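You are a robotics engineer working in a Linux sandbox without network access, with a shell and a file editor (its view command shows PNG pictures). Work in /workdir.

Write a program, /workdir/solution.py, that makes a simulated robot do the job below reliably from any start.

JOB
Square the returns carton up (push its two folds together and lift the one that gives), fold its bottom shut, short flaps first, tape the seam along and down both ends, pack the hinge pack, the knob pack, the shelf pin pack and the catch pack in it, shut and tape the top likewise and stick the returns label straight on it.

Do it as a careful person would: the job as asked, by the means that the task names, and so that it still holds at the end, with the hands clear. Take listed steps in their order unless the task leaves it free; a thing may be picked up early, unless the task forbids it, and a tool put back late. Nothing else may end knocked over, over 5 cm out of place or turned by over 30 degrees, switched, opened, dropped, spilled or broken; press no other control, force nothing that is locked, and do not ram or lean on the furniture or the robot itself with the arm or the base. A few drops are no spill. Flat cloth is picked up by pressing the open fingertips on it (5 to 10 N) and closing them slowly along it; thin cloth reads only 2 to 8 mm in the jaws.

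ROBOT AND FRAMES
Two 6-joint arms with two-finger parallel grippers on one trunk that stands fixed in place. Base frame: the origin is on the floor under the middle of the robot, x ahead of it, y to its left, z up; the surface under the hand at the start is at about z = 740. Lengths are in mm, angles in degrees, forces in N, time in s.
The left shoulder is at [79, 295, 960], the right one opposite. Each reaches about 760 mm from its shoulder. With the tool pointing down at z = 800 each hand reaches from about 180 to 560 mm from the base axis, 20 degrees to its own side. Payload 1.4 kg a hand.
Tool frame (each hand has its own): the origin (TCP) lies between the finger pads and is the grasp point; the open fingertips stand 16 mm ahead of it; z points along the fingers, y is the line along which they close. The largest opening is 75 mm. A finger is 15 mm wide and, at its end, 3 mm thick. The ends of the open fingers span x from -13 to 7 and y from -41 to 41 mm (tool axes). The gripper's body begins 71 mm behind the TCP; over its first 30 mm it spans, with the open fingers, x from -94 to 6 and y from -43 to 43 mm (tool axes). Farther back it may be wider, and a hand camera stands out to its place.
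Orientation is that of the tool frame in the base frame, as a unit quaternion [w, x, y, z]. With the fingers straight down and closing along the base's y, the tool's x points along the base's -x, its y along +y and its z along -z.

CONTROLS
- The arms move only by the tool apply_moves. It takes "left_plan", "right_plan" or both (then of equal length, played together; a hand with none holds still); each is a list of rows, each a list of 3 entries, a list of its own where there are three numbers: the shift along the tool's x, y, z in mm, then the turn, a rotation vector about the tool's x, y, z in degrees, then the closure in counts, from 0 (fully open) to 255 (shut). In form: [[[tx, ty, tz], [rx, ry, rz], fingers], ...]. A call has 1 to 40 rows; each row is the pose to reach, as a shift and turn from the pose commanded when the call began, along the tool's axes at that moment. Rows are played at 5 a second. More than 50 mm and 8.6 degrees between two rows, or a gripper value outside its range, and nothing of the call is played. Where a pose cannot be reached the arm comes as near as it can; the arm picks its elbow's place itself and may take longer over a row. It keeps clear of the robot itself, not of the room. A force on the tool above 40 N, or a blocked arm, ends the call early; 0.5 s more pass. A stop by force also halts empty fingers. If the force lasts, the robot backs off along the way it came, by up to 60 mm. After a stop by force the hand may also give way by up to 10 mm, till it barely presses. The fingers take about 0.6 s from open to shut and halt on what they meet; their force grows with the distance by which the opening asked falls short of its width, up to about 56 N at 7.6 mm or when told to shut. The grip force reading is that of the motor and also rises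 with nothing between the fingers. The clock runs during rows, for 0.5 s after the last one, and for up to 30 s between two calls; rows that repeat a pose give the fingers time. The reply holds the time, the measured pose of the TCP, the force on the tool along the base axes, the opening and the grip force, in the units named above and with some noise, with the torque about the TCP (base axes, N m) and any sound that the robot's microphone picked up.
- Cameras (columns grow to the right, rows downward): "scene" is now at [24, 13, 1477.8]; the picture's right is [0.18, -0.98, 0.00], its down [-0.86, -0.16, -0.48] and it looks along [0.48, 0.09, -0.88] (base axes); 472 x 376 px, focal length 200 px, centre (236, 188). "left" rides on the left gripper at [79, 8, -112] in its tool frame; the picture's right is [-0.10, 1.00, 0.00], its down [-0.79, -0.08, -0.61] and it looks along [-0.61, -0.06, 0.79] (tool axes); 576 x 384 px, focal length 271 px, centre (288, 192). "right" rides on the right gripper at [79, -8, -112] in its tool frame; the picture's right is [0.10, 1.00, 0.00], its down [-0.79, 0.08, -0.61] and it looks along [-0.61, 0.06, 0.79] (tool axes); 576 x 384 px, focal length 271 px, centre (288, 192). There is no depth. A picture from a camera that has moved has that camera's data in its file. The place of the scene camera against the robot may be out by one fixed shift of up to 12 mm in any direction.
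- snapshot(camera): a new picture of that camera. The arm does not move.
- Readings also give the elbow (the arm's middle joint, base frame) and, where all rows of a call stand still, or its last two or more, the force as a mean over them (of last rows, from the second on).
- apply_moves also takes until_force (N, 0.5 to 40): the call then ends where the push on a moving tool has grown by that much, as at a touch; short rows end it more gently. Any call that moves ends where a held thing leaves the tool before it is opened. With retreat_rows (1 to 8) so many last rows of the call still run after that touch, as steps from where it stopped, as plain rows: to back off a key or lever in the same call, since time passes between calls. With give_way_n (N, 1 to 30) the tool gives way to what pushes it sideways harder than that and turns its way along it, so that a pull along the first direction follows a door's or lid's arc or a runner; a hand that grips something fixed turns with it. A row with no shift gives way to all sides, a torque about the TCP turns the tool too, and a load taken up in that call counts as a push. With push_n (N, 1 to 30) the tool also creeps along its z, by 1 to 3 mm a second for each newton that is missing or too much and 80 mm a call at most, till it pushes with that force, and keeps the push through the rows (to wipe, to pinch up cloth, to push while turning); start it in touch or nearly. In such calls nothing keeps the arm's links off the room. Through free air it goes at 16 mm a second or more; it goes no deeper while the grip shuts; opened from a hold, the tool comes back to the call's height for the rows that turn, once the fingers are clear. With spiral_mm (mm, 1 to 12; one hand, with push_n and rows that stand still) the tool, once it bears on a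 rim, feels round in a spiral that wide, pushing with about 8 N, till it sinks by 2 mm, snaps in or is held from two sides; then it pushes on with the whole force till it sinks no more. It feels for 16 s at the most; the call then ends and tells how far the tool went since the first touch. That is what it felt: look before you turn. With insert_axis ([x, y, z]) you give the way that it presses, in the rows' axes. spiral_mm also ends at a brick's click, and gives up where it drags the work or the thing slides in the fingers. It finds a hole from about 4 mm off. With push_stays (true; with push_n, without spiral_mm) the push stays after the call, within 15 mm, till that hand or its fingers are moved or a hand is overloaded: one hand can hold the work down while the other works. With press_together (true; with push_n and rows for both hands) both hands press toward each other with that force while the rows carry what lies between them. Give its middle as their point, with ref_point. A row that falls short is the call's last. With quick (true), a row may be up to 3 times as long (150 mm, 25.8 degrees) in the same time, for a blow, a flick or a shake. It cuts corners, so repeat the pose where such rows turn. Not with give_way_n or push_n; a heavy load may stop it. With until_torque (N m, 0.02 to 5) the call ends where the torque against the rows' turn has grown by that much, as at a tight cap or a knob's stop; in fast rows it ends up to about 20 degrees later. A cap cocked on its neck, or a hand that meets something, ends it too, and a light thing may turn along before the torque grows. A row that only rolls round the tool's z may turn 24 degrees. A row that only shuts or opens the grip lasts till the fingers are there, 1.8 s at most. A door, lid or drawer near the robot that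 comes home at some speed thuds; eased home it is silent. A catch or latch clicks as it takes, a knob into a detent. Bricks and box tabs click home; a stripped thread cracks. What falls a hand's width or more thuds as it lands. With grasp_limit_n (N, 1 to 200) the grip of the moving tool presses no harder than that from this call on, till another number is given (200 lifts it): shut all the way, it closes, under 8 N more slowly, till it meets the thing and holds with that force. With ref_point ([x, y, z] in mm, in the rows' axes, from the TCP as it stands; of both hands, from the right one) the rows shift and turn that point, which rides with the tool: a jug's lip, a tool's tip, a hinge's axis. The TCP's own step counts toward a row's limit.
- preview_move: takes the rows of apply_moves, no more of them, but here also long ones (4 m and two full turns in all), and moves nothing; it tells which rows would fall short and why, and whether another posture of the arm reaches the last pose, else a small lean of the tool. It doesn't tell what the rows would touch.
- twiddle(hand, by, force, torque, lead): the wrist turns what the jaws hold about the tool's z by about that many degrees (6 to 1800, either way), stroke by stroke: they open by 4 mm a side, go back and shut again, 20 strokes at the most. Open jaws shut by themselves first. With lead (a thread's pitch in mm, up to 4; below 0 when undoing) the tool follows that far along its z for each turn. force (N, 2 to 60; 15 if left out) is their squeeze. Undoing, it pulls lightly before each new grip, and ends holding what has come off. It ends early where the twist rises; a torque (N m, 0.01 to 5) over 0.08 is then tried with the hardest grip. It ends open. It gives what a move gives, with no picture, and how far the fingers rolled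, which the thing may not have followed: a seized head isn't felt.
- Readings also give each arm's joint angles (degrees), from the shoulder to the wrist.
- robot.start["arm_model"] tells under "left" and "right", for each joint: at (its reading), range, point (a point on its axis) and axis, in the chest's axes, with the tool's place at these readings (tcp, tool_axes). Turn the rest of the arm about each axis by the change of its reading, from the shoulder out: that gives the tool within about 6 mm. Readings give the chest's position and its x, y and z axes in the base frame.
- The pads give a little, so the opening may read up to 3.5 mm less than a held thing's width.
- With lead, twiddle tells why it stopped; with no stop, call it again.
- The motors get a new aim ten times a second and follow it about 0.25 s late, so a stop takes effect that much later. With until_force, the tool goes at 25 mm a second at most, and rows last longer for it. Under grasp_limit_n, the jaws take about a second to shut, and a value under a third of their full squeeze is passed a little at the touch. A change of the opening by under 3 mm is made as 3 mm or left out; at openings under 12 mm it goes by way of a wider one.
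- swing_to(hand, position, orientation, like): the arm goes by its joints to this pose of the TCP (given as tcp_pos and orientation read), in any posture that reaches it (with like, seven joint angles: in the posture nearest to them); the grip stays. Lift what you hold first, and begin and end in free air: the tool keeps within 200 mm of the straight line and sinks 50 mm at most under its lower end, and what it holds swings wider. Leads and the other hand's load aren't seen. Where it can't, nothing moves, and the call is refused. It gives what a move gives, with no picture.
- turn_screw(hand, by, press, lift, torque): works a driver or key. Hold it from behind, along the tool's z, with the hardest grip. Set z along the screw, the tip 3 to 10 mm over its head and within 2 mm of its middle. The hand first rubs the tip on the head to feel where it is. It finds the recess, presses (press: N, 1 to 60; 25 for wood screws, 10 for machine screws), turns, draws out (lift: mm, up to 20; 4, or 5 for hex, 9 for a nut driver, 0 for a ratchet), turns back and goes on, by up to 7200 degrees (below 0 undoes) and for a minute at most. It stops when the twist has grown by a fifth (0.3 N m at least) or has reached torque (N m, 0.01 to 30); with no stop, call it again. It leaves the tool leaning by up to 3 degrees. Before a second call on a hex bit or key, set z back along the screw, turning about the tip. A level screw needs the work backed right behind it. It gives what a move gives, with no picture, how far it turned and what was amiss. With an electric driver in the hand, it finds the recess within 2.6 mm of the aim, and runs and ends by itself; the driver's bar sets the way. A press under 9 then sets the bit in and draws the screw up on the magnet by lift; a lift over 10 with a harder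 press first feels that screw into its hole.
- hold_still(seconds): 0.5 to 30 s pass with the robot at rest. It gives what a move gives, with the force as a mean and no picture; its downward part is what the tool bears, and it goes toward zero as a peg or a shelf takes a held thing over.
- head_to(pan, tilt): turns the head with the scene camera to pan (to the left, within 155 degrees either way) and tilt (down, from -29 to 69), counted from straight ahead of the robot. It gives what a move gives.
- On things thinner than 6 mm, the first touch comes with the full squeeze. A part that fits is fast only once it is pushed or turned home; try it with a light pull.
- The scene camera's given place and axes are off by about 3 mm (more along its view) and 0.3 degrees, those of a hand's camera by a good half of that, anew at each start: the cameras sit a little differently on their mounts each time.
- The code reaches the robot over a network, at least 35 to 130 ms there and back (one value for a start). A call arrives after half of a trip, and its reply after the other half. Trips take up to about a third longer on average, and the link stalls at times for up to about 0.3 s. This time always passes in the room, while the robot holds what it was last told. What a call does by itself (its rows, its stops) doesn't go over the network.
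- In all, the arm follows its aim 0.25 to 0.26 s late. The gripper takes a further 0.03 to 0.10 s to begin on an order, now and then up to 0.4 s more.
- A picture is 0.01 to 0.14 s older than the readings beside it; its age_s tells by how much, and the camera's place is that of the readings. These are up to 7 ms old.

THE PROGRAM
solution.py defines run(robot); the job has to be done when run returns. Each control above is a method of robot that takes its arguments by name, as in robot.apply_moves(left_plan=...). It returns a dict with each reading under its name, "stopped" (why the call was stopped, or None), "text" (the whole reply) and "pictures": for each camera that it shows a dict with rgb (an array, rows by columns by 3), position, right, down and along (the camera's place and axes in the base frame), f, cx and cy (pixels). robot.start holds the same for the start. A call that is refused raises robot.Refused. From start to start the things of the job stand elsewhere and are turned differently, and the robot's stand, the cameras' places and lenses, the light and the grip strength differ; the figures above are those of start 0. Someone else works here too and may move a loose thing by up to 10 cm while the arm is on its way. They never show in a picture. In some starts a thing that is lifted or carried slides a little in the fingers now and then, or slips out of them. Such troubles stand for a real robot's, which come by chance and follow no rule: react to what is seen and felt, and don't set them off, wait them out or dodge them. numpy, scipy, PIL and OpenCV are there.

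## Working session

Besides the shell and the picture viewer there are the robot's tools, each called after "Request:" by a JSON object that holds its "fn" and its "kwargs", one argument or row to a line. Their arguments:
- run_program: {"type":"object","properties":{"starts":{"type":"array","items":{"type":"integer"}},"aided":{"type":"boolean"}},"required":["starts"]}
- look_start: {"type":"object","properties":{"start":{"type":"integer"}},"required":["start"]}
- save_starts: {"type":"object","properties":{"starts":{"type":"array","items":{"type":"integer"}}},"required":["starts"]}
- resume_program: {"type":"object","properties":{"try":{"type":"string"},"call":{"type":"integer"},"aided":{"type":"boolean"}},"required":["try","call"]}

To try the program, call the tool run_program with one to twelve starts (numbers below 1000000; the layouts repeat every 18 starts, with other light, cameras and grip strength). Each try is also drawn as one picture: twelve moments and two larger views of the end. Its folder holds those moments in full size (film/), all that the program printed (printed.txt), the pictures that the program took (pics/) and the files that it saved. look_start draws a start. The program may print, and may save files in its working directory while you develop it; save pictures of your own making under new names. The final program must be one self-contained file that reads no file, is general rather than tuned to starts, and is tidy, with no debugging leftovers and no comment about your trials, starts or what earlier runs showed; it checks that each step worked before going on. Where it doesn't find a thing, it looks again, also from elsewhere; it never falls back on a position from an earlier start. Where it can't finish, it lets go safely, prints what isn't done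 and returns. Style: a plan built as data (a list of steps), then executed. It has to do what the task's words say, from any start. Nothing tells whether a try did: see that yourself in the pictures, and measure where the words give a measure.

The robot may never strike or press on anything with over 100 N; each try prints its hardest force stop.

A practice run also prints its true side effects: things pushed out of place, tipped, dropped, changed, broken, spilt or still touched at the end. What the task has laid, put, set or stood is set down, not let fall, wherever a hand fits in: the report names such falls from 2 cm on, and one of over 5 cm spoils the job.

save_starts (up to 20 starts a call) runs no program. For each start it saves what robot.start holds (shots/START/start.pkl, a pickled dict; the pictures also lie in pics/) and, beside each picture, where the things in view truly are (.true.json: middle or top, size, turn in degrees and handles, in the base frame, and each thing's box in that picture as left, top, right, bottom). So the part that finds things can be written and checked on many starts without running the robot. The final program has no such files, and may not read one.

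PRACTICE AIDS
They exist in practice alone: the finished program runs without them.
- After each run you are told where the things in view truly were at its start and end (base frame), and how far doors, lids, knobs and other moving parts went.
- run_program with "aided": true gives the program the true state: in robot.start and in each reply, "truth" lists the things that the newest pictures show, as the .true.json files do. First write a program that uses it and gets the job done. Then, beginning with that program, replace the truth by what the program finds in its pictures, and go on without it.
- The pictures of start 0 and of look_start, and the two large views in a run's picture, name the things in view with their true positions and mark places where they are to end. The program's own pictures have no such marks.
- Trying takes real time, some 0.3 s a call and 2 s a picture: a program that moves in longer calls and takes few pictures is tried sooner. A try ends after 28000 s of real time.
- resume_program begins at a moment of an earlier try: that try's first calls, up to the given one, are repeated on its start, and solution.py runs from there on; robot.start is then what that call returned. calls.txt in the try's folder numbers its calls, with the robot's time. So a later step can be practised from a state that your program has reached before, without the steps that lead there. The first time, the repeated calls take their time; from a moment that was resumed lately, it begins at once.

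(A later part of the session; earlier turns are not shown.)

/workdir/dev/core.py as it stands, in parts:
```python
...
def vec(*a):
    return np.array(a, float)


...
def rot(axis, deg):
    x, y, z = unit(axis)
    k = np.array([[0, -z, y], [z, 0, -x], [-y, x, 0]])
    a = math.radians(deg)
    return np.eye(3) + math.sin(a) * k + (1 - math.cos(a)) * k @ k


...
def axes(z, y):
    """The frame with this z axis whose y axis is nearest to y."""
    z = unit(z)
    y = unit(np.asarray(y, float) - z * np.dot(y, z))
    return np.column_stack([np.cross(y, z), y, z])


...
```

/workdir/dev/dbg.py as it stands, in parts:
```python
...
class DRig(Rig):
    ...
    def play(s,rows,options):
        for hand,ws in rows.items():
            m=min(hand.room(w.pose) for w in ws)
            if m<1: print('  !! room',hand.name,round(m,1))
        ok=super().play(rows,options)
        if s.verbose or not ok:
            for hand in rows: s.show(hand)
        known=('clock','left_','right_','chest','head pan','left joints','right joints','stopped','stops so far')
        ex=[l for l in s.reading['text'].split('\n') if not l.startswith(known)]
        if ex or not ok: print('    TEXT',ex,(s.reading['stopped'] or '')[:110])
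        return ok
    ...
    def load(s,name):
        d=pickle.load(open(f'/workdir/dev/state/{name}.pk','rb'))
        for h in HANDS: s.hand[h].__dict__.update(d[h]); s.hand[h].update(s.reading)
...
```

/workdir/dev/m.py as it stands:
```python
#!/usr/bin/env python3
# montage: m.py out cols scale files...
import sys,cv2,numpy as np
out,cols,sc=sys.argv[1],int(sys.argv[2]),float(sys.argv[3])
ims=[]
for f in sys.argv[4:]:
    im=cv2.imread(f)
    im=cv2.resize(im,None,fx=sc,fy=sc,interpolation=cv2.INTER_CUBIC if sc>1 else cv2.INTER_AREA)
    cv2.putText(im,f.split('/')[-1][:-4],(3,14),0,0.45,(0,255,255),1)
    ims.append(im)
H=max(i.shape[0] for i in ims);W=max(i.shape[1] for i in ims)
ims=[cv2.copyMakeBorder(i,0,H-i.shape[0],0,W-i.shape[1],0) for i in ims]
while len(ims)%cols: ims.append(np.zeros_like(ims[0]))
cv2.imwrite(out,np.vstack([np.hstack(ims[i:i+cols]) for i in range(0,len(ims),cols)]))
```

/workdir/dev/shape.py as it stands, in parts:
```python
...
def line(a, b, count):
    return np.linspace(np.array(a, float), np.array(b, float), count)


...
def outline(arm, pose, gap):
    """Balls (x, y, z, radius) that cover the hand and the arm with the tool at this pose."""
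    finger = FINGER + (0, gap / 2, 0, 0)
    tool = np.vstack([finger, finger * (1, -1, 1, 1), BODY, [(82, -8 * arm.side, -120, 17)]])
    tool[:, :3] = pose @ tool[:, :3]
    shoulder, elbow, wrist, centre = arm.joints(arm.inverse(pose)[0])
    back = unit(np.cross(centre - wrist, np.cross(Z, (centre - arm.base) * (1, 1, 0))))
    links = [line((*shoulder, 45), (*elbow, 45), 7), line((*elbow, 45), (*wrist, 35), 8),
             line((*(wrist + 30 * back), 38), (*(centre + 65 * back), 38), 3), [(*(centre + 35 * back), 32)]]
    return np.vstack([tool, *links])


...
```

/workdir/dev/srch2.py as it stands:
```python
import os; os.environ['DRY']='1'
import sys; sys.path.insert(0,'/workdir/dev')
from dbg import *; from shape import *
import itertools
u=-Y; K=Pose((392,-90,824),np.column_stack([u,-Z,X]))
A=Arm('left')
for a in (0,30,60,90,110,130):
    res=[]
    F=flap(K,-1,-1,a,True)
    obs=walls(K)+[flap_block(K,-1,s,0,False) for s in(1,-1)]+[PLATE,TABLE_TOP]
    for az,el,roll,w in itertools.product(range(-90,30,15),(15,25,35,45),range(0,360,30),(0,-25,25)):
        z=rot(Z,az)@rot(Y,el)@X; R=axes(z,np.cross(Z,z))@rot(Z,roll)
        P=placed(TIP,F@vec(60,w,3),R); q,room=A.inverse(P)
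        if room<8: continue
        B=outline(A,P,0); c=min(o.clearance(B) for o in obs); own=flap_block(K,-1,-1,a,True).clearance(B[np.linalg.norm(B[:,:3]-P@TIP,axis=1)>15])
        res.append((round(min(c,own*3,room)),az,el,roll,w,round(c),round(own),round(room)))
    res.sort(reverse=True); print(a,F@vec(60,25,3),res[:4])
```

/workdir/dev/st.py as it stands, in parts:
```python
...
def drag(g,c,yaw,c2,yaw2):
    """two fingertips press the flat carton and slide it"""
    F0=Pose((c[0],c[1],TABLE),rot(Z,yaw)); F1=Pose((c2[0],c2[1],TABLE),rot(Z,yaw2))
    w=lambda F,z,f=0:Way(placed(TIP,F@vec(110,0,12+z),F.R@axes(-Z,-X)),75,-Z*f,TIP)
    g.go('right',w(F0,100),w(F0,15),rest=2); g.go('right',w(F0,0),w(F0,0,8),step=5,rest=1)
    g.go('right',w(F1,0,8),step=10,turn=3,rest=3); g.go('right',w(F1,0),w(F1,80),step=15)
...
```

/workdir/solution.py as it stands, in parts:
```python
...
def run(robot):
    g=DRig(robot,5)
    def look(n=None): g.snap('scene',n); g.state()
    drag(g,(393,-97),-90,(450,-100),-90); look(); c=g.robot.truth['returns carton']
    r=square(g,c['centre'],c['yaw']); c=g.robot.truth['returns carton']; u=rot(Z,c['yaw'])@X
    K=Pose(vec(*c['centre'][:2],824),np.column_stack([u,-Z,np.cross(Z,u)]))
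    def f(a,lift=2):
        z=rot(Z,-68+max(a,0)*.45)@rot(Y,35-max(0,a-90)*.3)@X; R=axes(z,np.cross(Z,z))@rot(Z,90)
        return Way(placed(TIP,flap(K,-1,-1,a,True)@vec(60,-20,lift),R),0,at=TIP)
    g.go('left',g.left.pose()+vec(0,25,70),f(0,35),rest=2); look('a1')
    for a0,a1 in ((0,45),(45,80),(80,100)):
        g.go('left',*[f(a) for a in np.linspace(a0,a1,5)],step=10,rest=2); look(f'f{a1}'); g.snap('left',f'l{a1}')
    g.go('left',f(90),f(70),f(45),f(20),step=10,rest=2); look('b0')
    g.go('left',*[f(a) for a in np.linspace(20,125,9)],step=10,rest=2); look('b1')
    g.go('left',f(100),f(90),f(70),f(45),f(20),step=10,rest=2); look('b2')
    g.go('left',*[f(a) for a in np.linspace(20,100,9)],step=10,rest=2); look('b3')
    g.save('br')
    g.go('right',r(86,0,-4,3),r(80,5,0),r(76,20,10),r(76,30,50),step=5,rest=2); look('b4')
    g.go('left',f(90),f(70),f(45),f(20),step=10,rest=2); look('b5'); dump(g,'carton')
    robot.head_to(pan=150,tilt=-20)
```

```bash
cd /workdir; cat > dev/orth18.py <<'E'
import pickle,numpy as np,cv2
ims=[]; s=.29
for n in range(18):
    P=pickle.load(open(f'/workdir/shots/{n}/start.pkl','rb'))['pictures']['scene']
    yy,xx=np.meshgrid(np.arange(600,-780,-1/s),np.arange(900,100,-1/s))
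    W=np.stack([xx,yy,xx*0+740],-1)-P['position']; c=W@np.column_stack([P['right'],P['down'],P['along']])
    uv=(c[...,:2]/c[...,2:]*P['f']+[P['cx']-.5,P['cy']-.5]).astype(np.float32)
    im=cv2.remap(P['rgb'][:,:,::-1],uv[...,0],uv[...,1],cv2.INTER_CUBIC)
    for x in (200,400,600,800): cv2.line(im,(0,int((900-x)*s)),(999,int((900-x)*s)),(255,255,0))
    for y in (-600,-300,0,300): cv2.line(im,(int((600-y)*s),0),(int((600-y)*s),999),(255,255,0))
    cv2.putText(im,str(n),(3,20),0,.6,(0,0,255),2); ims.append(im)
ims+=[ims[0]*0]*2
cv2.imwrite('/workdir/v/lay.png',np.vstack([np.hstack(ims[i:i+4]) for i in range(0,20,4)]))
E
python3 dev/orth18.py; grep -h -o "passed its limit.*" -r runs/*/printed.txt | head -2; sed -n 7,7p runs/017_start5/calls.txt
```

```text
passed its limit at 44 N (the readings are from after the 
7 16.6 s apply_moves
```

View /workdir/v/lay.png

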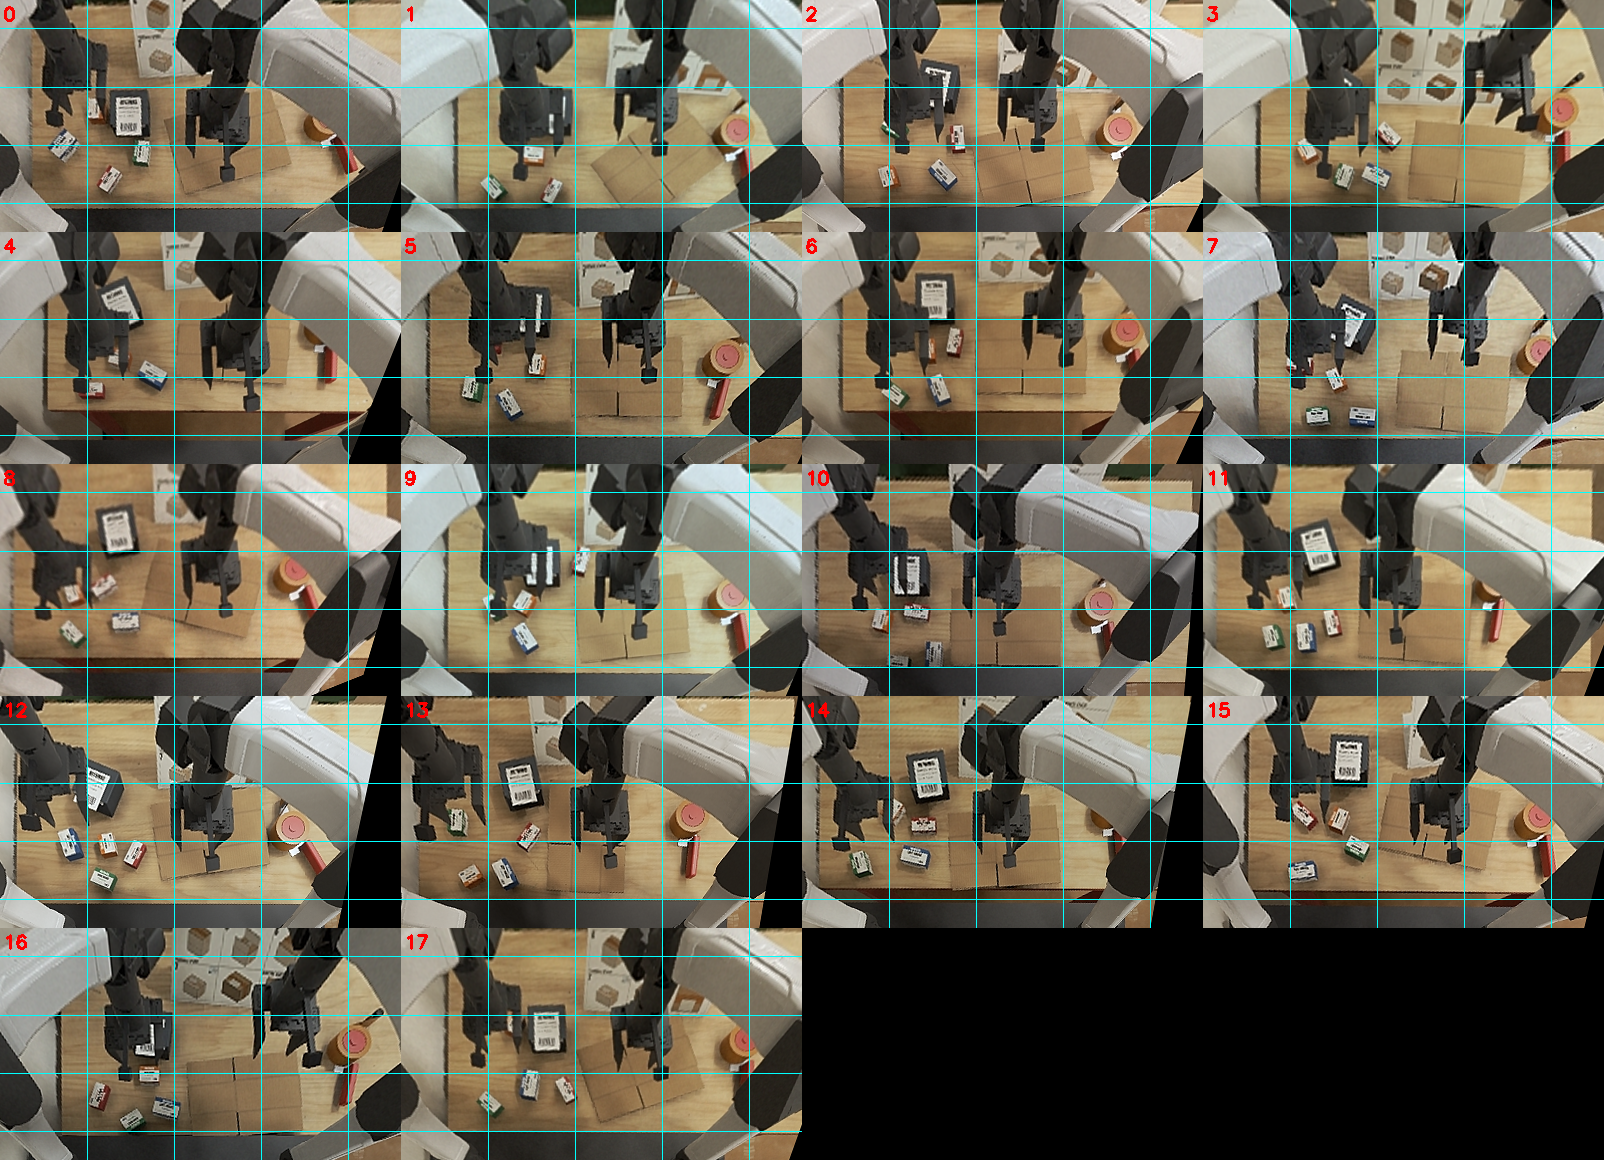

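```bash
cd /workdir; sed -i 's/B\[k:k+1\]/B[[k]]/' dev/srch2.py; python3 dev/srch2.py
```

```text
[42, 17, 172, -59, 71, -92] [145, 187, 229, 271, 271, 237, 202, 168, 133, 99, 64, 30, 51, 50, 60, 40] 14
[66, 27, 153, -52, 107, -76] [136, 175, 215, 254, 254, 220, 187, 153, 120, 86, 52, 19, 40, 32, 29, 11] -13
[65, 26, 154, -53, 105, -78] [137, 177, 216, 256, 256, 222, 189, 155, 122, 88, 55, 21, 42, 36, 34, 16] -9
[50, 19, 156, -46, 83, -92] [143, 185, 227, 268, 268, 236, 203, 170, 138, 106, 75, 45, 69, 73, 84, 66] 43
[34, 15, 164, -44, 63, -108] [146, 189, 231, 274, 274, 240, 207, 174, 141, 108, 77, 48, 72, 81, 99, 79] 50
0
    (-6, -20, 48, 300, -50, 'c', 26, 0, 27, 30, 19)
    (-6, -20, 48, 60, 0, 'c', 58, -2, 43, -2, 19)
    (-6, -20, 48, 60, -25, 'c', 53, -2, 42, -4, 19)
    (-6, -20, 40, 60, 0, 'c', 59, -2, 37, 1, 19)
30
    (-6, -10, 48, 330, -50, 'c', 24, 0, 43, -9, 19)
    (-6, -10, 48, 300, -50, 'c', 26, 0, 13, 16, 19)
    (-6, -10, 48, 90, 0, 'c', 54, -1, 51, 4, 19)
    (-6, -10, 48, 60, 0, 'c', 52, 0, 52, -2, 19)
60
    (-6, -10, 48, 300, -50, 'c', 17, 3, 14, -6, 19)
    (-6, -10, 48, 90, 0, 'c', 50, -1, 52, -9, 19)
    (-6, -10, 48, 90, -25, 'c', 51, -1, 52, 2, 19)
    (-6, -10, 48, 60, 0, 'c', 32, -2, 53, -9, 19)
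80
    (-6, -10, 48, 300, 0, 'c', 0, -1, 16, -10, 19)
    (-6, -10, 48, 150, 0, 'c', 42, 5, 22, -10, 19)
    (-6, -10, 48, 120, 0, 'c', 33, 6, 51, -8, 19)
    (-6, -10, 48, 90, 0, 'c', 32, 5, 53, -11, 19)
95
    (-6, -10, 48, 330, 0, 'c', -1, -2, 48, -9, 19)
    (-6, -10, 48, 300, 0, 'c', -2, -2, 18, -10, 19)
    (-6, -10, 48, 150, 0, 'c', 28, 6, 19, -10, 19)
    (-6, -10, 48, 120, -25, 'c', 30, 5, 49, -5, 19)
110
    (-6, -10, 48, 330, 0, 'c', -1, -2, 50, -9, 19)
    (-6, -10, 48, 300, 0, 'c', -2, -2, 21, -10, 19)
    (-6, -10, 48, 150, 0, 'c', 17, 4, 17, -11, 19)
    (-6, -10, 48, 150, -25, 'c', 27, 4, 17, -4, 19)
```

```bash
cd /workdir; sed -i 's/links = \[line((\*shoulder, 45), (\*elbow, 45), 7), /links = [line((*shoulder, 45), (*elbow, 45), 7)[2:], /' dev/shape.py; sed -i 's/pl-25,t+5/pl-15,t+12/' dev/srch2.py; python3 dev/srch2.py | tail -30
```

```text
0
    (37, -90, 40, 240, 0, 'c', 38, 8, 37, 41, 56)
    (34, -90, 32, 240, 0, 'c', 39, 11, 34, 50, 50)
    (30, -90, 40, 240, -25, 'c', 38, 8, 37, 55, 45)
    (30, -90, 25, 240, 0, 'c', 40, 12, 32, 58, 45)
30
    (25, -80, 40, 60, -50, 'c', 25, 5, 26, 16, 45)
    (25, -90, 40, 60, -50, 'c', 25, 7, 26, 16, 54)
    (24, -90, 32, 60, -25, 'c', 35, 8, 24, 17, 46)
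    (24, -90, 32, 60, -50, 'c', 24, 8, 25, 28, 42)
60
    (20, -60, 40, 60, -50, 'c', 25, 7, 33, 8, 35)
    (20, -70, 40, 60, -50, 'c', 25, 4, 32, 8, 44)
    (17, -60, 48, 90, -50, 'c', 28, 3, 28, 13, 35)
    (17, -70, 40, 90, -25, 'c', 39, 3, 18, 8, 42)
80
    (16, -40, 48, 90, -50, 'c', 28, 3, 46, 10, 31)
    (16, -40, 40, 60, -50, 'c', 25, 7, 43, 4, 32)
    (16, -50, 40, 90, -25, 'c', 38, 3, 36, 6, 31)
    (13, -50, 40, 60, -50, 'c', 24, 4, 39, 1, 39)
95
    (14, -20, 48, 90, -50, 'c', 28, 4, 59, 2, 38)
    (13, -30, 48, 90, -50, 'c', 28, 2, 54, 2, 41)
    (13, -30, 40, 90, -25, 'c', 33, 4, 48, 2, 28)
    (12, -40, 40, 90, -25, 'c', 29, 2, 42, 0, 35)
110
    (15, -30, 40, 120, -25, 'c', 22, 3, 22, 8, 31)
    (11, -10, 32, 60, -50, 'c', 24, 8, 43, -1, 32)
    (10, -20, 40, 120, -25, 'c', 24, 4, 32, 1, 25)
    (10, -20, 40, 90, -50, 'c', 28, 3, 55, -2, 35)
```

```bash
cd /workdir; python3 - <<'E'
s=open('dev/dbg.py').read()
s=s.replace("(s.reading['stopped'] or '')[:110])","(s.reading['stopped'] or '')[:400])\n        if not ok and not any(k.startswith('until') for k in options): raise SystemExit('stopped')")
open('dev/dbg.py','w').write(s)
s=open('solution.py').read()
s=s.replace("drag(g,(393,-97),-90,(450,-100),-90); look(); c=","c=")
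s=s.replace("z=rot(Z,-68+max(a,0)*.45)@rot(Y,35-max(0,a-90)*.3)@X; R=axes(z,np.cross(Z,z))@rot(Z,90)","z=rot(Z,np.interp(a,(0,30,60,80,110),(-85,-82,-62,-45,-22)))@rot(Y,42)@X; R=axes(z,np.cross(Z,z))@rot(Z,np.interp(a,(0,60,110),(60,70,95)))").replace("vec(60,-20,lift)","vec(60,-40,lift)")
open('solution.py','w').write(s)
E
```

```text
(no output)
```

Request:
{"fn": "run_program", "kwargs": {
  "starts": [5],
  "aided": true
}}

```text
start 5: the program ran to its end; ended at 68 s after 35 calls; force stops 0; side effects: none; picture: runs/018_start5/film.png
truly, at the start (base frame, mm): returns carton middle [393.0, -97.0, 742.0], turned -90.0 degrees; hinge pack middle [292.0, 218.0, 760.0], turned 31.0 degrees; returns carton inside top [346.0, -97.0, 823.0], turned -90.0 degrees; knob pack middle [344.0, 339.0, 759.0], turned 170.0 degrees; shelf pin pack middle [500.0, 291.0, 755.0], turned 85.0 degrees; catch pack middle [422.0, 123.0, 757.0], turned 173.0 degrees; returns label middle [558.0, 144.0, 815.0], turned -94.0 degrees; returns carton left bottom flap middle [304.0, -67.0, 748.0], turned to 0.0 degrees (shut 90.0, open 0.0); returns carton front bottom flap middle [300.0, -97.0, 742.0], turned to 0.0 degrees (shut 90.0, open 0.0); returns carton left wall middle [394.0, -67.0, 748.0], turned to 2.0 degrees (shut 90.0, open 0.0); returns carton back bottom flap middle [299.0, -257.0, 751.0], turned to 0.0 degrees (shut 90.0, open 0.0); returns carton back wall middle [393.0, -257.0, 751.0], turned to 178.0 degrees (shut 90.0, open 0.0); returns carton left top flap middle [483.0, -67.0, 748.0], turned to 0.0 degrees (shut 90.0, open 0.0); returns carton front top flap middle [487.0, -97.0, 742.0], turned to 0.0 degrees (shut 90.0, open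 0.0); returns carton back top flap middle [487.0, -257.0, 751.0], turned to 0.0 degrees (shut 90.0, open 0.0); label feeder middle [583.0, 142.0, 777.0], turned -94.0 degrees
truly, at the end (base frame, mm): returns carton middle [420.0, -63.0, 745.0], turned -101.0 degrees; shelf pin pack middle [500.0, 291.0, 755.0], turned 85.0 degrees; returns label middle [558.0, 144.0, 815.0], turned -94.0 degrees; returns carton left bottom flap middle [352.0, 25.0, 822.0], turned to 24.6 degrees (shut 90.0, open 0.0); returns carton front bottom flap middle [328.0, -45.0, 744.0], turned to -5.0 degrees (shut 90.0, open 0.0); returns carton right wall middle [397.0, -195.0, 823.0], turned to 73.7 degrees (shut 90.0, open 0.0); returns carton back wall middle [416.0, -108.0, 902.0], turned to 106.3 degrees (shut 90.0, open 0.0); returns carton back bottom flap middle [324.0, -90.0, 905.0], turned to 0.1 degrees (shut 90.0, open 0.0); returns carton left wall middle [439.0, 25.0, 824.0], turned to 73.7 degrees (shut 90.0, open 0.0); returns carton right bottom flap middle [309.0, -178.0, 826.0], turned to -0.0 degrees (shut 90.0, open 0.0); returns carton right top flap middle [485.0, -212.0, 820.0], turned to -0.0 degrees (shut 90.0, open 0.0); returns carton back top flap middle [508.0, -125.0, 900.0], turned to 0.1 degrees (shut 90.0, open 0.0); red tape gun middle [398.0, -488.0, 769.0], turned -16.0 degrees; label feeder middle [583.0, 142.0, 777.0], turned -94.0 degrees; carton leaflet middle [745.0, -219.0, 873.0], turned -85.0 degrees
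truly, parts that move: returns carton left bottom flap turns from 90 (shut) to 0 (open) degrees: 0 at the start, 0 to 65.4 on the way, 24.6 at the end; returns carton front bottom flap turns from 90 (shut) to 0 (open) degrees: 0 at the start, -5 to 0.3 on the way, -5 at the end; returns carton left wall turns from 90 (shut) to 0 (open) degrees: 2 at the start, 2 to 91.5 on the way, 73.7 at the end; returns carton back bottom flap turns from 90 (shut) to 0 (open) degrees: 0 at the start, 0 to 0.1 on the way, 0.1 at the end; returns carton back wall turns from 90 (shut) to 0 (open) degrees: 178 at the start, 88.5 to 178 on the way, 106.3 at the end; returns carton left top flap turns from 90 (shut) to 0 (open) degrees: 0 at the start, 0 to 0 on the way, 0 at the end; returns carton front top flap turns from 90 (shut) to 0 (open) degrees: 0 at the start, 0 to 0.4 on the way, 0.4 at the end; returns carton back top flap turns from 90 (shut) to 0 (open) degrees: 0 at the start, 0 to 0.1 on the way, 0.1 at the end
```

```bash
cd /workdir; ./lg; d=$(ls -d runs/*|tail -1); python3 dev/m.py v/a.png 4 0.8 $d/{a1,f80,f100,b5,l45,l80,l100}.png
```

```text
/workdir/runs/018_start5
[1] l p=392 39 781 e=-0 2 0|1 -0 -0 F=-1 0 1 g=0/40 q=23 43 102 23 58 29
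[1] r p=393 -373 797 e=1 -1 1|-0 0 -0 F=-0 -0 1 g=30/0 q=-22 45 90 59 61 -24
[2] l p=390 21 757 e=-2 1 1|0 0 -1 F=-3 1 1 g=0/40 q=25 47 100 18 58 31
[2] r p=391 -362 770 e=-1 -4 -1|-0 0 0 F=2 -3 -1 g=30/1 q=-21 48 93 53 61 -23
[3] l p=386 21 756 e=-6 -4 1|-0 1 -1 F=2 11 -1 g=0/39 q=25 47 101 19 58 32
[3] r p=395 -351 806 e=3 5 -4|0 -1 1 F=0 -13 -1 g=31/5 q=-20 43 92 58 60 -22
      noses [386.6   8.9 744.8] [ 396.8 -356.   784.5]
   ##  bw=166 lw=14 carton:[392, -90, 742] y-89 t0 red tape gun:[398, -488, 769] y-16 t0
[5] l p=389 26 754 e=-3 1 -1|1 1 0 F=-1 2 -1 g=0/39 q=25 47 101 18 58 32
[5] r p=392 -197 923 e=-0 4 0|1 -0 1 F=-4 -2 0 g=30/1 q=10 24 89 66 76 11
      noses [389.8  14.6 742.6] [ 392.9 -207.9  903.8]
   ##  bw=92 lw=88 carton:[391, -89, 744] y-89 t0
[7] r p=393 -197 920 e=1 4 0|1 -0 1 F=1 -1 9 g=30/0 q=11 25 89 66 77 11
      noses [389.8  14.6 742.6] [ 394.  -208.6  901.1]
   ##  bw=92 lw=88 carton:[391, -89, 743] y-90 t0
[9] r p=392 -197 919 e=0 4 4|1 -1 1 F=4 -1 19 g=30/0 q=11 24 90 65 77 11
      noses [389.8  14.6 742.6] [ 393.3 -208.3  900.5]
   ##  bw=92 lw=88 carton:[391, -89, 743] y-90 t0
[11] l p=282 74 792 e=-0 1 -2|1 1 1 F=-0 -1 3 g=0/39 q=34 13 160 -25 55 -96
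   ##  bw=92 lw=88 carton:[391, -89, 742] y-90 t0
[13] l p=286 5 783 e=-8 9 -11|3 3 -0 F=-2 6 2 g=0/40 q=52 22 151 -32 75 -80
   ##  bw=92 lbf=22 lw=88 carton:[391, -89, 742] y-90 t0
[16] l p=312 -21 787 e=-8 5 -8|1 2 -1 F=-4 5 2 g=0/39 q=61 28 141 -30 100 -67
   ##  bw=91 lbf=53 lw=89 carton:[395, -91, 742] y-92 t0
[19] l p=333 -28 789 e=-5 2 -6|1 2 -1 F=-5 4 2 g=0/39 q=63 33 131 -22 113 -64
   ##  bw=90 lbf=65 lw=90 carton:[404, -95, 742] y-96 t0
[22] l p=285 20 795 e=2 1 0|0 -0 1 F=0 -1 -3 g=0/40 q=45 18 154 -31 63 -88
   ##  bw=89 lbf=32 lw=91 rw=91 carton:[404, -95, 742] y-96 t0
[24] l p=362 -25 795 e=-0 -2 1|-1 0 0 F=-3 -1 1 g=0/40 q=61 36 126 -20 117 -64
   ##  bw=89 lbf=23 lw=91 rw=91 carton:[414, -97, 742] y-102 t0
[26] l p=286 18 795 e=2 -0 0|-0 -0 1 F=2 -2 -2 g=0/39 q=45 19 154 -32 63 -88
   ##  bw=89 lbf=24 lw=91 rw=91 carton:[414, -96, 742] y-102 t0
[28] l p=338 -32 797 e=-0 -2 2|-0 -0 -1 F=-1 2 2 g=0/39 q=63 33 131 -24 114 -65
   ##  bw=88 lbf=24 lw=92 rw=92 carton:[414, -96, 742] y-102 t0
SAVED br at call 29
[30] r p=393 -260 967 e=1 -1 -2|-1 0 -0 F=0 -0 -2 g=30/0 q=0 23 80 78 75 2
   ##  bw=106 Fbf=-5 lbf=25 lw=74 rw=74 carton:[420, -63, 745] y-101 t2
[32] l p=286 18 794 e=2 -0 -0|-0 -0 1 F=1 -2 -2 g=0/39 q=45 19 154 -32 63 -88
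   ##  bw=106 Fbf=-5 lbf=25 lw=74 rw=74 carton:[420, -63, 745] y-101 t2
     carton {'centre': [420.0, -63.0, 745.0], 'yaw': -101.0, 'tilt': 2}
     carton inside {'top': [376.0, -54.0, 828.0], 'yaw': -101.0}
     carton left bottom flap {'centre': [352.0, 25.0, 822.0], 'axis': [-0.03, -0.28, 0.96], 'pivot': [391.0, 34.0, 826.0], 'now': 24.6}
     carton front bottom flap {'centre': [328.0, -45.0, 744.0], 'axis': [0.19, 0.98, 0.0], 'pivot': [368.0, -53.0, 747.0], 'now': -5.0}
     carton right wall {'centre': [397.0, -195.0, 823.0], 'axis': [-0.98, 0.19, 0.03], 'pivot': [399.0, -171.0, 747.0], 'now': 73.7}
     carton back wall {'centre': [416.0, -108.0, 902.0], 'axis': [-0.98, 0.19, 0.03], 'pivot': [395.0, -216.0, 900.0], 'now': 106.3}
     carton back bottom flap {'centre': [324.0, -90.0, 905.0], 'axis': [-0.19, -0.98, 0.0], 'pivot': [364.0, -97.0, 904.0], 'now': 0.1}
     carton left wall {'centre': [439.0, 25.0, 824.0], 'axis': [-0.98, 0.19, 0.03], 'pivot': [437.0, 0.0, 901.0], 'now': 73.7}
     carton right bottom flap {'centre': [309.0, -178.0, 826.0], 'axis': [0.03, 0.28, -0.96], 'pivot': [349.0, -186.0, 824.0], 'now': -0.0}
     carton back top flap {'centre': [508.0, -125.0, 900.0], 'axis': [0.19, 0.98, 0.0], 'pivot': [468.0, -118.0, 901.0], 'now': 0.1}
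     carton left top flap {'centre': [528.0, 8.0, 822.0], 'axis': [0.03, 0.28, -0.96], 'pivot': [488.0, 15.0, 823.0], 'now': 0.0}
     carton front top flap {'centre': [512.0, -81.0, 743.0], 'axis': [-0.19, -0.98, 0.0], 'pivot': [472.0, -73.0, 744.0], 'now': 0.4}
```

```bash
cd /workdir; ls; ls dev runs; wc -l dev/*.py; cat dev/core.py
```

```text
dev
lg
pics
runs
shots
solution.py
start0
v
dev:
__pycache__
ba.py
ba1.py
ba2.py
base0.py
core.py
dbg.py
dry.py
fitfk.py
fitk.py
gunm.py
lay.py
lib1.py
m.py
orth18.py
outl.py
shape.py
srch1.py
srch2.py
st.py
state

runs:
002_start16
003_start16
004_start16
005_start5
006_start5
007_start5
008_start5
009_start5
010_start5
011_start5
012_start5
013_start5
014_start5
015_start5
016_start5
017_start5
018_start5
   82 dev/ba.py
   58 dev/ba1.py
   40 dev/ba2.py
   48 dev/base0.py
  301 dev/core.py
   59 dev/dbg.py
   17 dev/dry.py
   29 dev/fitfk.py
   33 dev/fitk.py
   15 dev/gunm.py
   26 dev/lay.py
   81 dev/lib1.py
   14 dev/m.py
   13 dev/orth18.py
   32 dev/outl.py
   78 dev/shape.py
   23 dev/srch1.py
   20 dev/srch2.py
   33 dev/st.py
 1002 total
import math
import re

import cv2
import numpy as np
from scipy.spatial.transform import Rotation

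X, Y, Z = np.eye(3)
HANDS = ("left", "right")


# ---------------------------------------------------------------- geometry

def vec(*a):
    return np.array(a, float)


def unit(v):
    v = np.asarray(v, float)
    return v / np.linalg.norm(v)


def rot(axis, deg):
    x, y, z = unit(axis)
    k = np.array([[0, -z, y], [z, 0, -x], [-y, x, 0]])
    a = math.radians(deg)
    return np.eye(3) + math.sin(a) * k + (1 - math.cos(a)) * k @ k


def rotvec(R):
    return np.degrees(Rotation.from_matrix(R).as_rotvec())


def from_rotvec(v):
    return Rotation.from_rotvec(np.radians(v)).as_matrix()


def sind(a):
    return np.sin(np.radians(a))


def cosd(a):
    return np.cos(np.radians(a))


def wrap(a, period=360.0):
    return (a + period / 2) % period - period / 2


def heading(v):
    return math.degrees(math.atan2(v[1], v[0]))


def axes(z, y):
    """The frame with this z axis whose y axis is nearest to y."""
    z = unit(z)
    y = unit(np.asarray(y, float) - z * np.dot(y, z))
    return np.column_stack([np.cross(y, z), y, z])


class Pose:
    def __init__(self, p=(0, 0, 0), R=None):
        self.p = np.array(p, float)
        self.R = np.eye(3) if R is None else np.array(R, float)

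    def __matmul__(self, other):
        if isinstance(other, Pose):
            return Pose(self.p + self.R @ other.p, self.R @ other.R)
        return np.asarray(other, float) @ self.R.T + self.p

    def __add__(self, shift):
        return Pose(self.p + shift, self.R)

    def __sub__(self, shift):
        return Pose(self.p - shift, self.R)

    def inv(self):
        return Pose(-self.R.T @ self.p, self.R.T)

    def turned(self, axis, deg, about):
        R = rot(axis, deg)
        return Pose(about + R @ (self.p - about), R @ self.R)

    def toward(self, other, part, point=(0, 0, 0)):
        """Part of the way to the other pose; the given point of the frame goes straight."""
        R = self.R @ from_rotvec(rotvec(self.R.T @ other.R) * part)
        return placed(point, (self @ point) * (1 - part) + (other @ point) * part, R)

    def distance(self, other):
        return np.linalg.norm(self.p - other.p), np.linalg.norm(rotvec(self.R.T @ other.R))


def placed(point, where, R):
    """The pose with orientation R that has its own point at where."""
    return Pose(np.asarray(where, float) - R @ np.asarray(point, float), R)


DOWN = axes(-Z, Y)


# ---------------------------------------------------------------- the arms

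class Arm:
    """Closed-form kinematics of one arm, with its six joint angles in degrees."""
    LOW = vec(-148, -88, 2, -88, 2, -118)
    HIGH = vec(173, 118, 175, 88, 178, 118)
    HUB, UPPER, FORE, CRANK, WRIST = 19.9, 264.1, 252.3, 13.82, 74.0
    TOOL = vec(43.95, 0, 166.3)
    STIFFNESS = vec(200, 350, 280, 20, 15, 12) * 1000 * math.pi / 180

    def __init__(self, hand):
        self.side = 1 if hand == "right" else -1
        self.base = vec(60, -300 * self.side, 959.6)

    def joints(self, q):
        """Shoulder, elbow, wrist pitch joint and wrist centre."""
        out = rot(Z, self.side * q[0]) @ X
        points = [self.base + out * self.HUB]
        for length, angle in ((self.UPPER, q[1]), (self.FORE, q[1] + q[2] - self.CRANK),
                              (self.WRIST, q[1] + q[2] + q[3])):
            points.append(points[-1] + length * (out * sind(angle) + Z * cosd(angle)))
        return points

    def forward(self, q):
        s = self.side
        R = (rot(Z, s * q[0]) @ rot(Y, q[1] + q[2] + q[3] - 180) @ rot(X, s * (90 - q[4]))
             @ DOWN @ rot(Z, s * q[5]))
        return Pose(self.joints(q)[3] + R @ self.TOOL, R)

    def inverse(self, pose):
        """Joint angles for the pose, and the degrees left to the nearest joint stop."""
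        s = self.side
        w = pose.p - pose.R @ self.TOOL - self.base
        swing = heading(w)
        R = rot(Z, -swing) @ pose.R
        yaw = math.degrees(math.asin(max(-1.0, min(1.0, R[1, 2]))))
        pitch = math.degrees(math.atan2(R[0, 2], R[2, 2])) % 360
        roll = heading(((rot(Y, pitch - 180) @ rot(X, yaw) @ DOWN).T @ R)[:, 0])
        r = math.hypot(w[0], w[1]) - self.HUB - self.WRIST * sind(pitch)
        z = w[2] - self.WRIST * cosd(pitch)
        c = (r * r + z * z - self.UPPER ** 2 - self.FORE ** 2) / (2 * self.UPPER * self.FORE)
        bend = math.degrees(math.acos(max(-1.0, min(1.0, c))))
        upper = math.degrees(math.atan2(r, z) - math.atan2(self.FORE * sind(bend),
                                                           self.UPPER + self.FORE * cosd(bend)))
        elbow = bend + self.CRANK
        q = vec(s * swing, upper, elbow, pitch - upper - elbow, 90 - s * yaw, s * roll)
        room = min((q - self.LOW).min(), (self.HIGH - q).min(), bend - 15 - 200 * max(0.0, c - 1))
        return q, room

    def jacobian(self, q, point):
        """Shift of the point (rows 0 to 2) and turn (rows 3 to 5) for a radian of each joint."""
        s = self.side
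        shoulder, elbow, wrist, centre = self.joints(q)
        swing = rot(Z, s * q[0])
        pitch = swing @ Y
        yaw = -s * swing @ rot(Y, q[1] + q[2] + q[3] - 180) @ X
        spin = np.array([s * Z, pitch, pitch, pitch, yaw, s * self.forward(q).R[:, 2]])
        pivots = np.array([self.base, shoulder, elbow, wrist, centre, centre])
        return np.vstack([np.cross(spin, point - pivots).T, spin.T])

    def lead(self, q, point, force):
        """The joint angles by which the aim must lead for the point to exert this force."""
        return self.jacobian(q, point)[:3].T @ force / self.STIFFNESS


class Failure(Exception):
    """A step cannot be completed."""


def closure(gap):
    return float(np.clip(255 * (1 - gap / 75), 0, 255))


class Way:
    """A waypoint: tool pose, finger gap, and a force to exert at a point of the tool."""

    def __init__(self, pose=None, gap=None, push=(0, 0, 0), at=(0, 0, 0)):
        self.pose, self.gap = pose, gap
        self.push, self.at = np.array(push, float), np.array(at, float)


class Hand:
    def __init__(self, name, reading):
        self.name = name
        self.arm = Arm(name)
        self.offset = np.zeros(6)
        self.trim = np.zeros(6)
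        self.load = None
        self.update(reading)
        self.sent = self.arm.forward(self.q)
        self.aim = Way(self.pose(), 0.0 if self.squeeze > 3 else self.gap)

    def update(self, reading):
        self.q = np.delete(np.array(reading[self.name + "_joint angles"], float), 2)
        self.gap = reading[self.name + "_finger_gap"]
        self.squeeze = reading[self.name + "_finger_force"]
        self.force = np.array(reading[self.name + "_contact_force"], float)

    def pose(self):
        return self.arm.forward(self.q + self.offset)

    def room(self, pose):
        return self.arm.inverse(pose)[1]

    def motor_angles(self, way):
        """What the motors have to aim at for the waypoint, with the push and the load's sag."""
        q = self.arm.inverse(way.pose)[0]
        lead = self.arm.lead(q, way.pose @ way.at, way.push)
        if self.load is not None:
            lead += self.arm.lead(q, way.pose @ self.load[1], Z * self.load[0])
        return np.clip(q - self.offset + self.trim + lead, Arm.LOW + 0.5, Arm.HIGH - 0.5)


class Rig:
    """Moves the hands through true poses, allowing for joint offsets and soft joints."""

    def __init__(self, robot):
        self.robot = robot
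        self.reading = robot.start
        self.hand = {name: Hand(name, robot.start) for name in HANDS}
        self.left, self.right = self.hand["left"], self.hand["right"]

    def take(self, reading):
        self.reading = reading
        for hand in self.hand.values():
            hand.update(reading)

    def move(self, paths, step=30.0, turn=7.0, rest=0, **options):
        """Plays waypoint lists of equal length, by hand name. False if the move was stopped."""
        hands = [self.hand[name] for name in paths]
        last = {hand: hand.aim for hand in hands}
        rows = {hand: [] for hand in hands}
        for stage in zip(*paths.values()):
            goal, count = {}, 1
            for hand, way in zip(hands, stage):
                way = way if isinstance(way, Way) else Way(way)
                goal[hand] = Way(way.pose or last[hand].pose,
                                 last[hand].gap if way.gap is None else way.gap, way.push, way.at)
                shift, angle = last[hand].pose.distance(goal[hand].pose)
                shift = max(shift, np.linalg.norm(last[hand].pose @ way.at - goal[hand].pose @ way.at))
                shift += 2.5 * np.linalg.norm(way.push - last[hand].push)
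                count = max(count, math.ceil(shift / step - 1e-6), math.ceil(angle / turn - 1e-6))
            for hand in hands:
                a, b = last[hand], goal[hand]
                at = b.at if b.at.any() or b.push.any() or not a.push.any() else a.at
                for k in range(1, count + 1):
                    part = k / count
                    rows[hand].append(Way(a.pose.toward(b.pose, part, at), b.gap,
                                          a.push + (b.push - a.push) * part, at))
            last = goal
        for hand in hands:
            rows[hand] += rows[hand][-1:] * rest
        return self.play(rows, options)

    def play(self, rows, options):
        hands = list(rows)
        queue, before = [], {hand: hand.sent for hand in hands}
        for ways in zip(*rows.values()):
            poses = {hand: hand.arm.forward(hand.motor_angles(way)) for hand, way in zip(hands, ways)}
            sizes = [before[hand].distance(poses[hand]) for hand in hands]
            count = max(1, max(math.ceil(max(shift / 48, angle / 8.3)) for shift, angle in sizes))
            for k in range(1, count + 1):
                queue.append({hand: (before[hand].toward(poses[hand], k / count), way)
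                              for hand, way in zip(hands, ways)})
            before = poses
        while queue:
            count = 1
            while count < min(40, len(queue)) and all(
                    hand.sent.distance(queue[count][hand][0])[1] < 160 for hand in hands):
                count += 1
            part, queue = queue[:count], queue[count:]
            plans = {}
            for hand in hands:
                steps = [(hand.sent.inv() @ row[hand][0], row[hand][1].gap) for row in part]
                plans[hand.name + "_plan"] = [[pose.p.tolist(), rotvec(pose.R).tolist(), closure(gap)]
                                              for pose, gap in steps]
            self.take(self.robot.apply_moves(**plans, **options))
            if self.reading["stopped"] or "out of reach" in self.reading["text"]:
                self.halted(hands, part)
                return False
            for hand in hands:
                hand.sent, hand.aim = part[-1][hand]
        return True

    def halted(self, hands, rows):
        """After a stop the command lies on the path, as far along as the tool got."""
        found = re.search(r"row (\d+)", self.reading["stopped"] or self.reading["text"])
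        rows = rows[:int(found.group(1))] if found else rows
        for hand in hands:
            now = hand.arm.forward(hand.q)
            path = [(hand.sent, hand.aim)] + [row[hand] for row in rows]
            tries = [(a[0].toward(b[0], part), a[1], b[1], part)
                     for a, b in list(zip(path, path[1:]))[-6:] for part in np.linspace(0, 1, 11)]
            sent, a, b, part = min(tries, key=lambda t: np.dot(t[0].distance(now), (1, 2)))
            hand.sent, hand.aim = sent, Way(a.pose.toward(b.pose, part), b.gap, b.push, b.at)

    def go(self, name, *ways, **options):
        return self.move({name: ways}, **options)

    def picture(self, camera):
        return self.robot.snapshot(camera=camera)["pictures"][camera]
```

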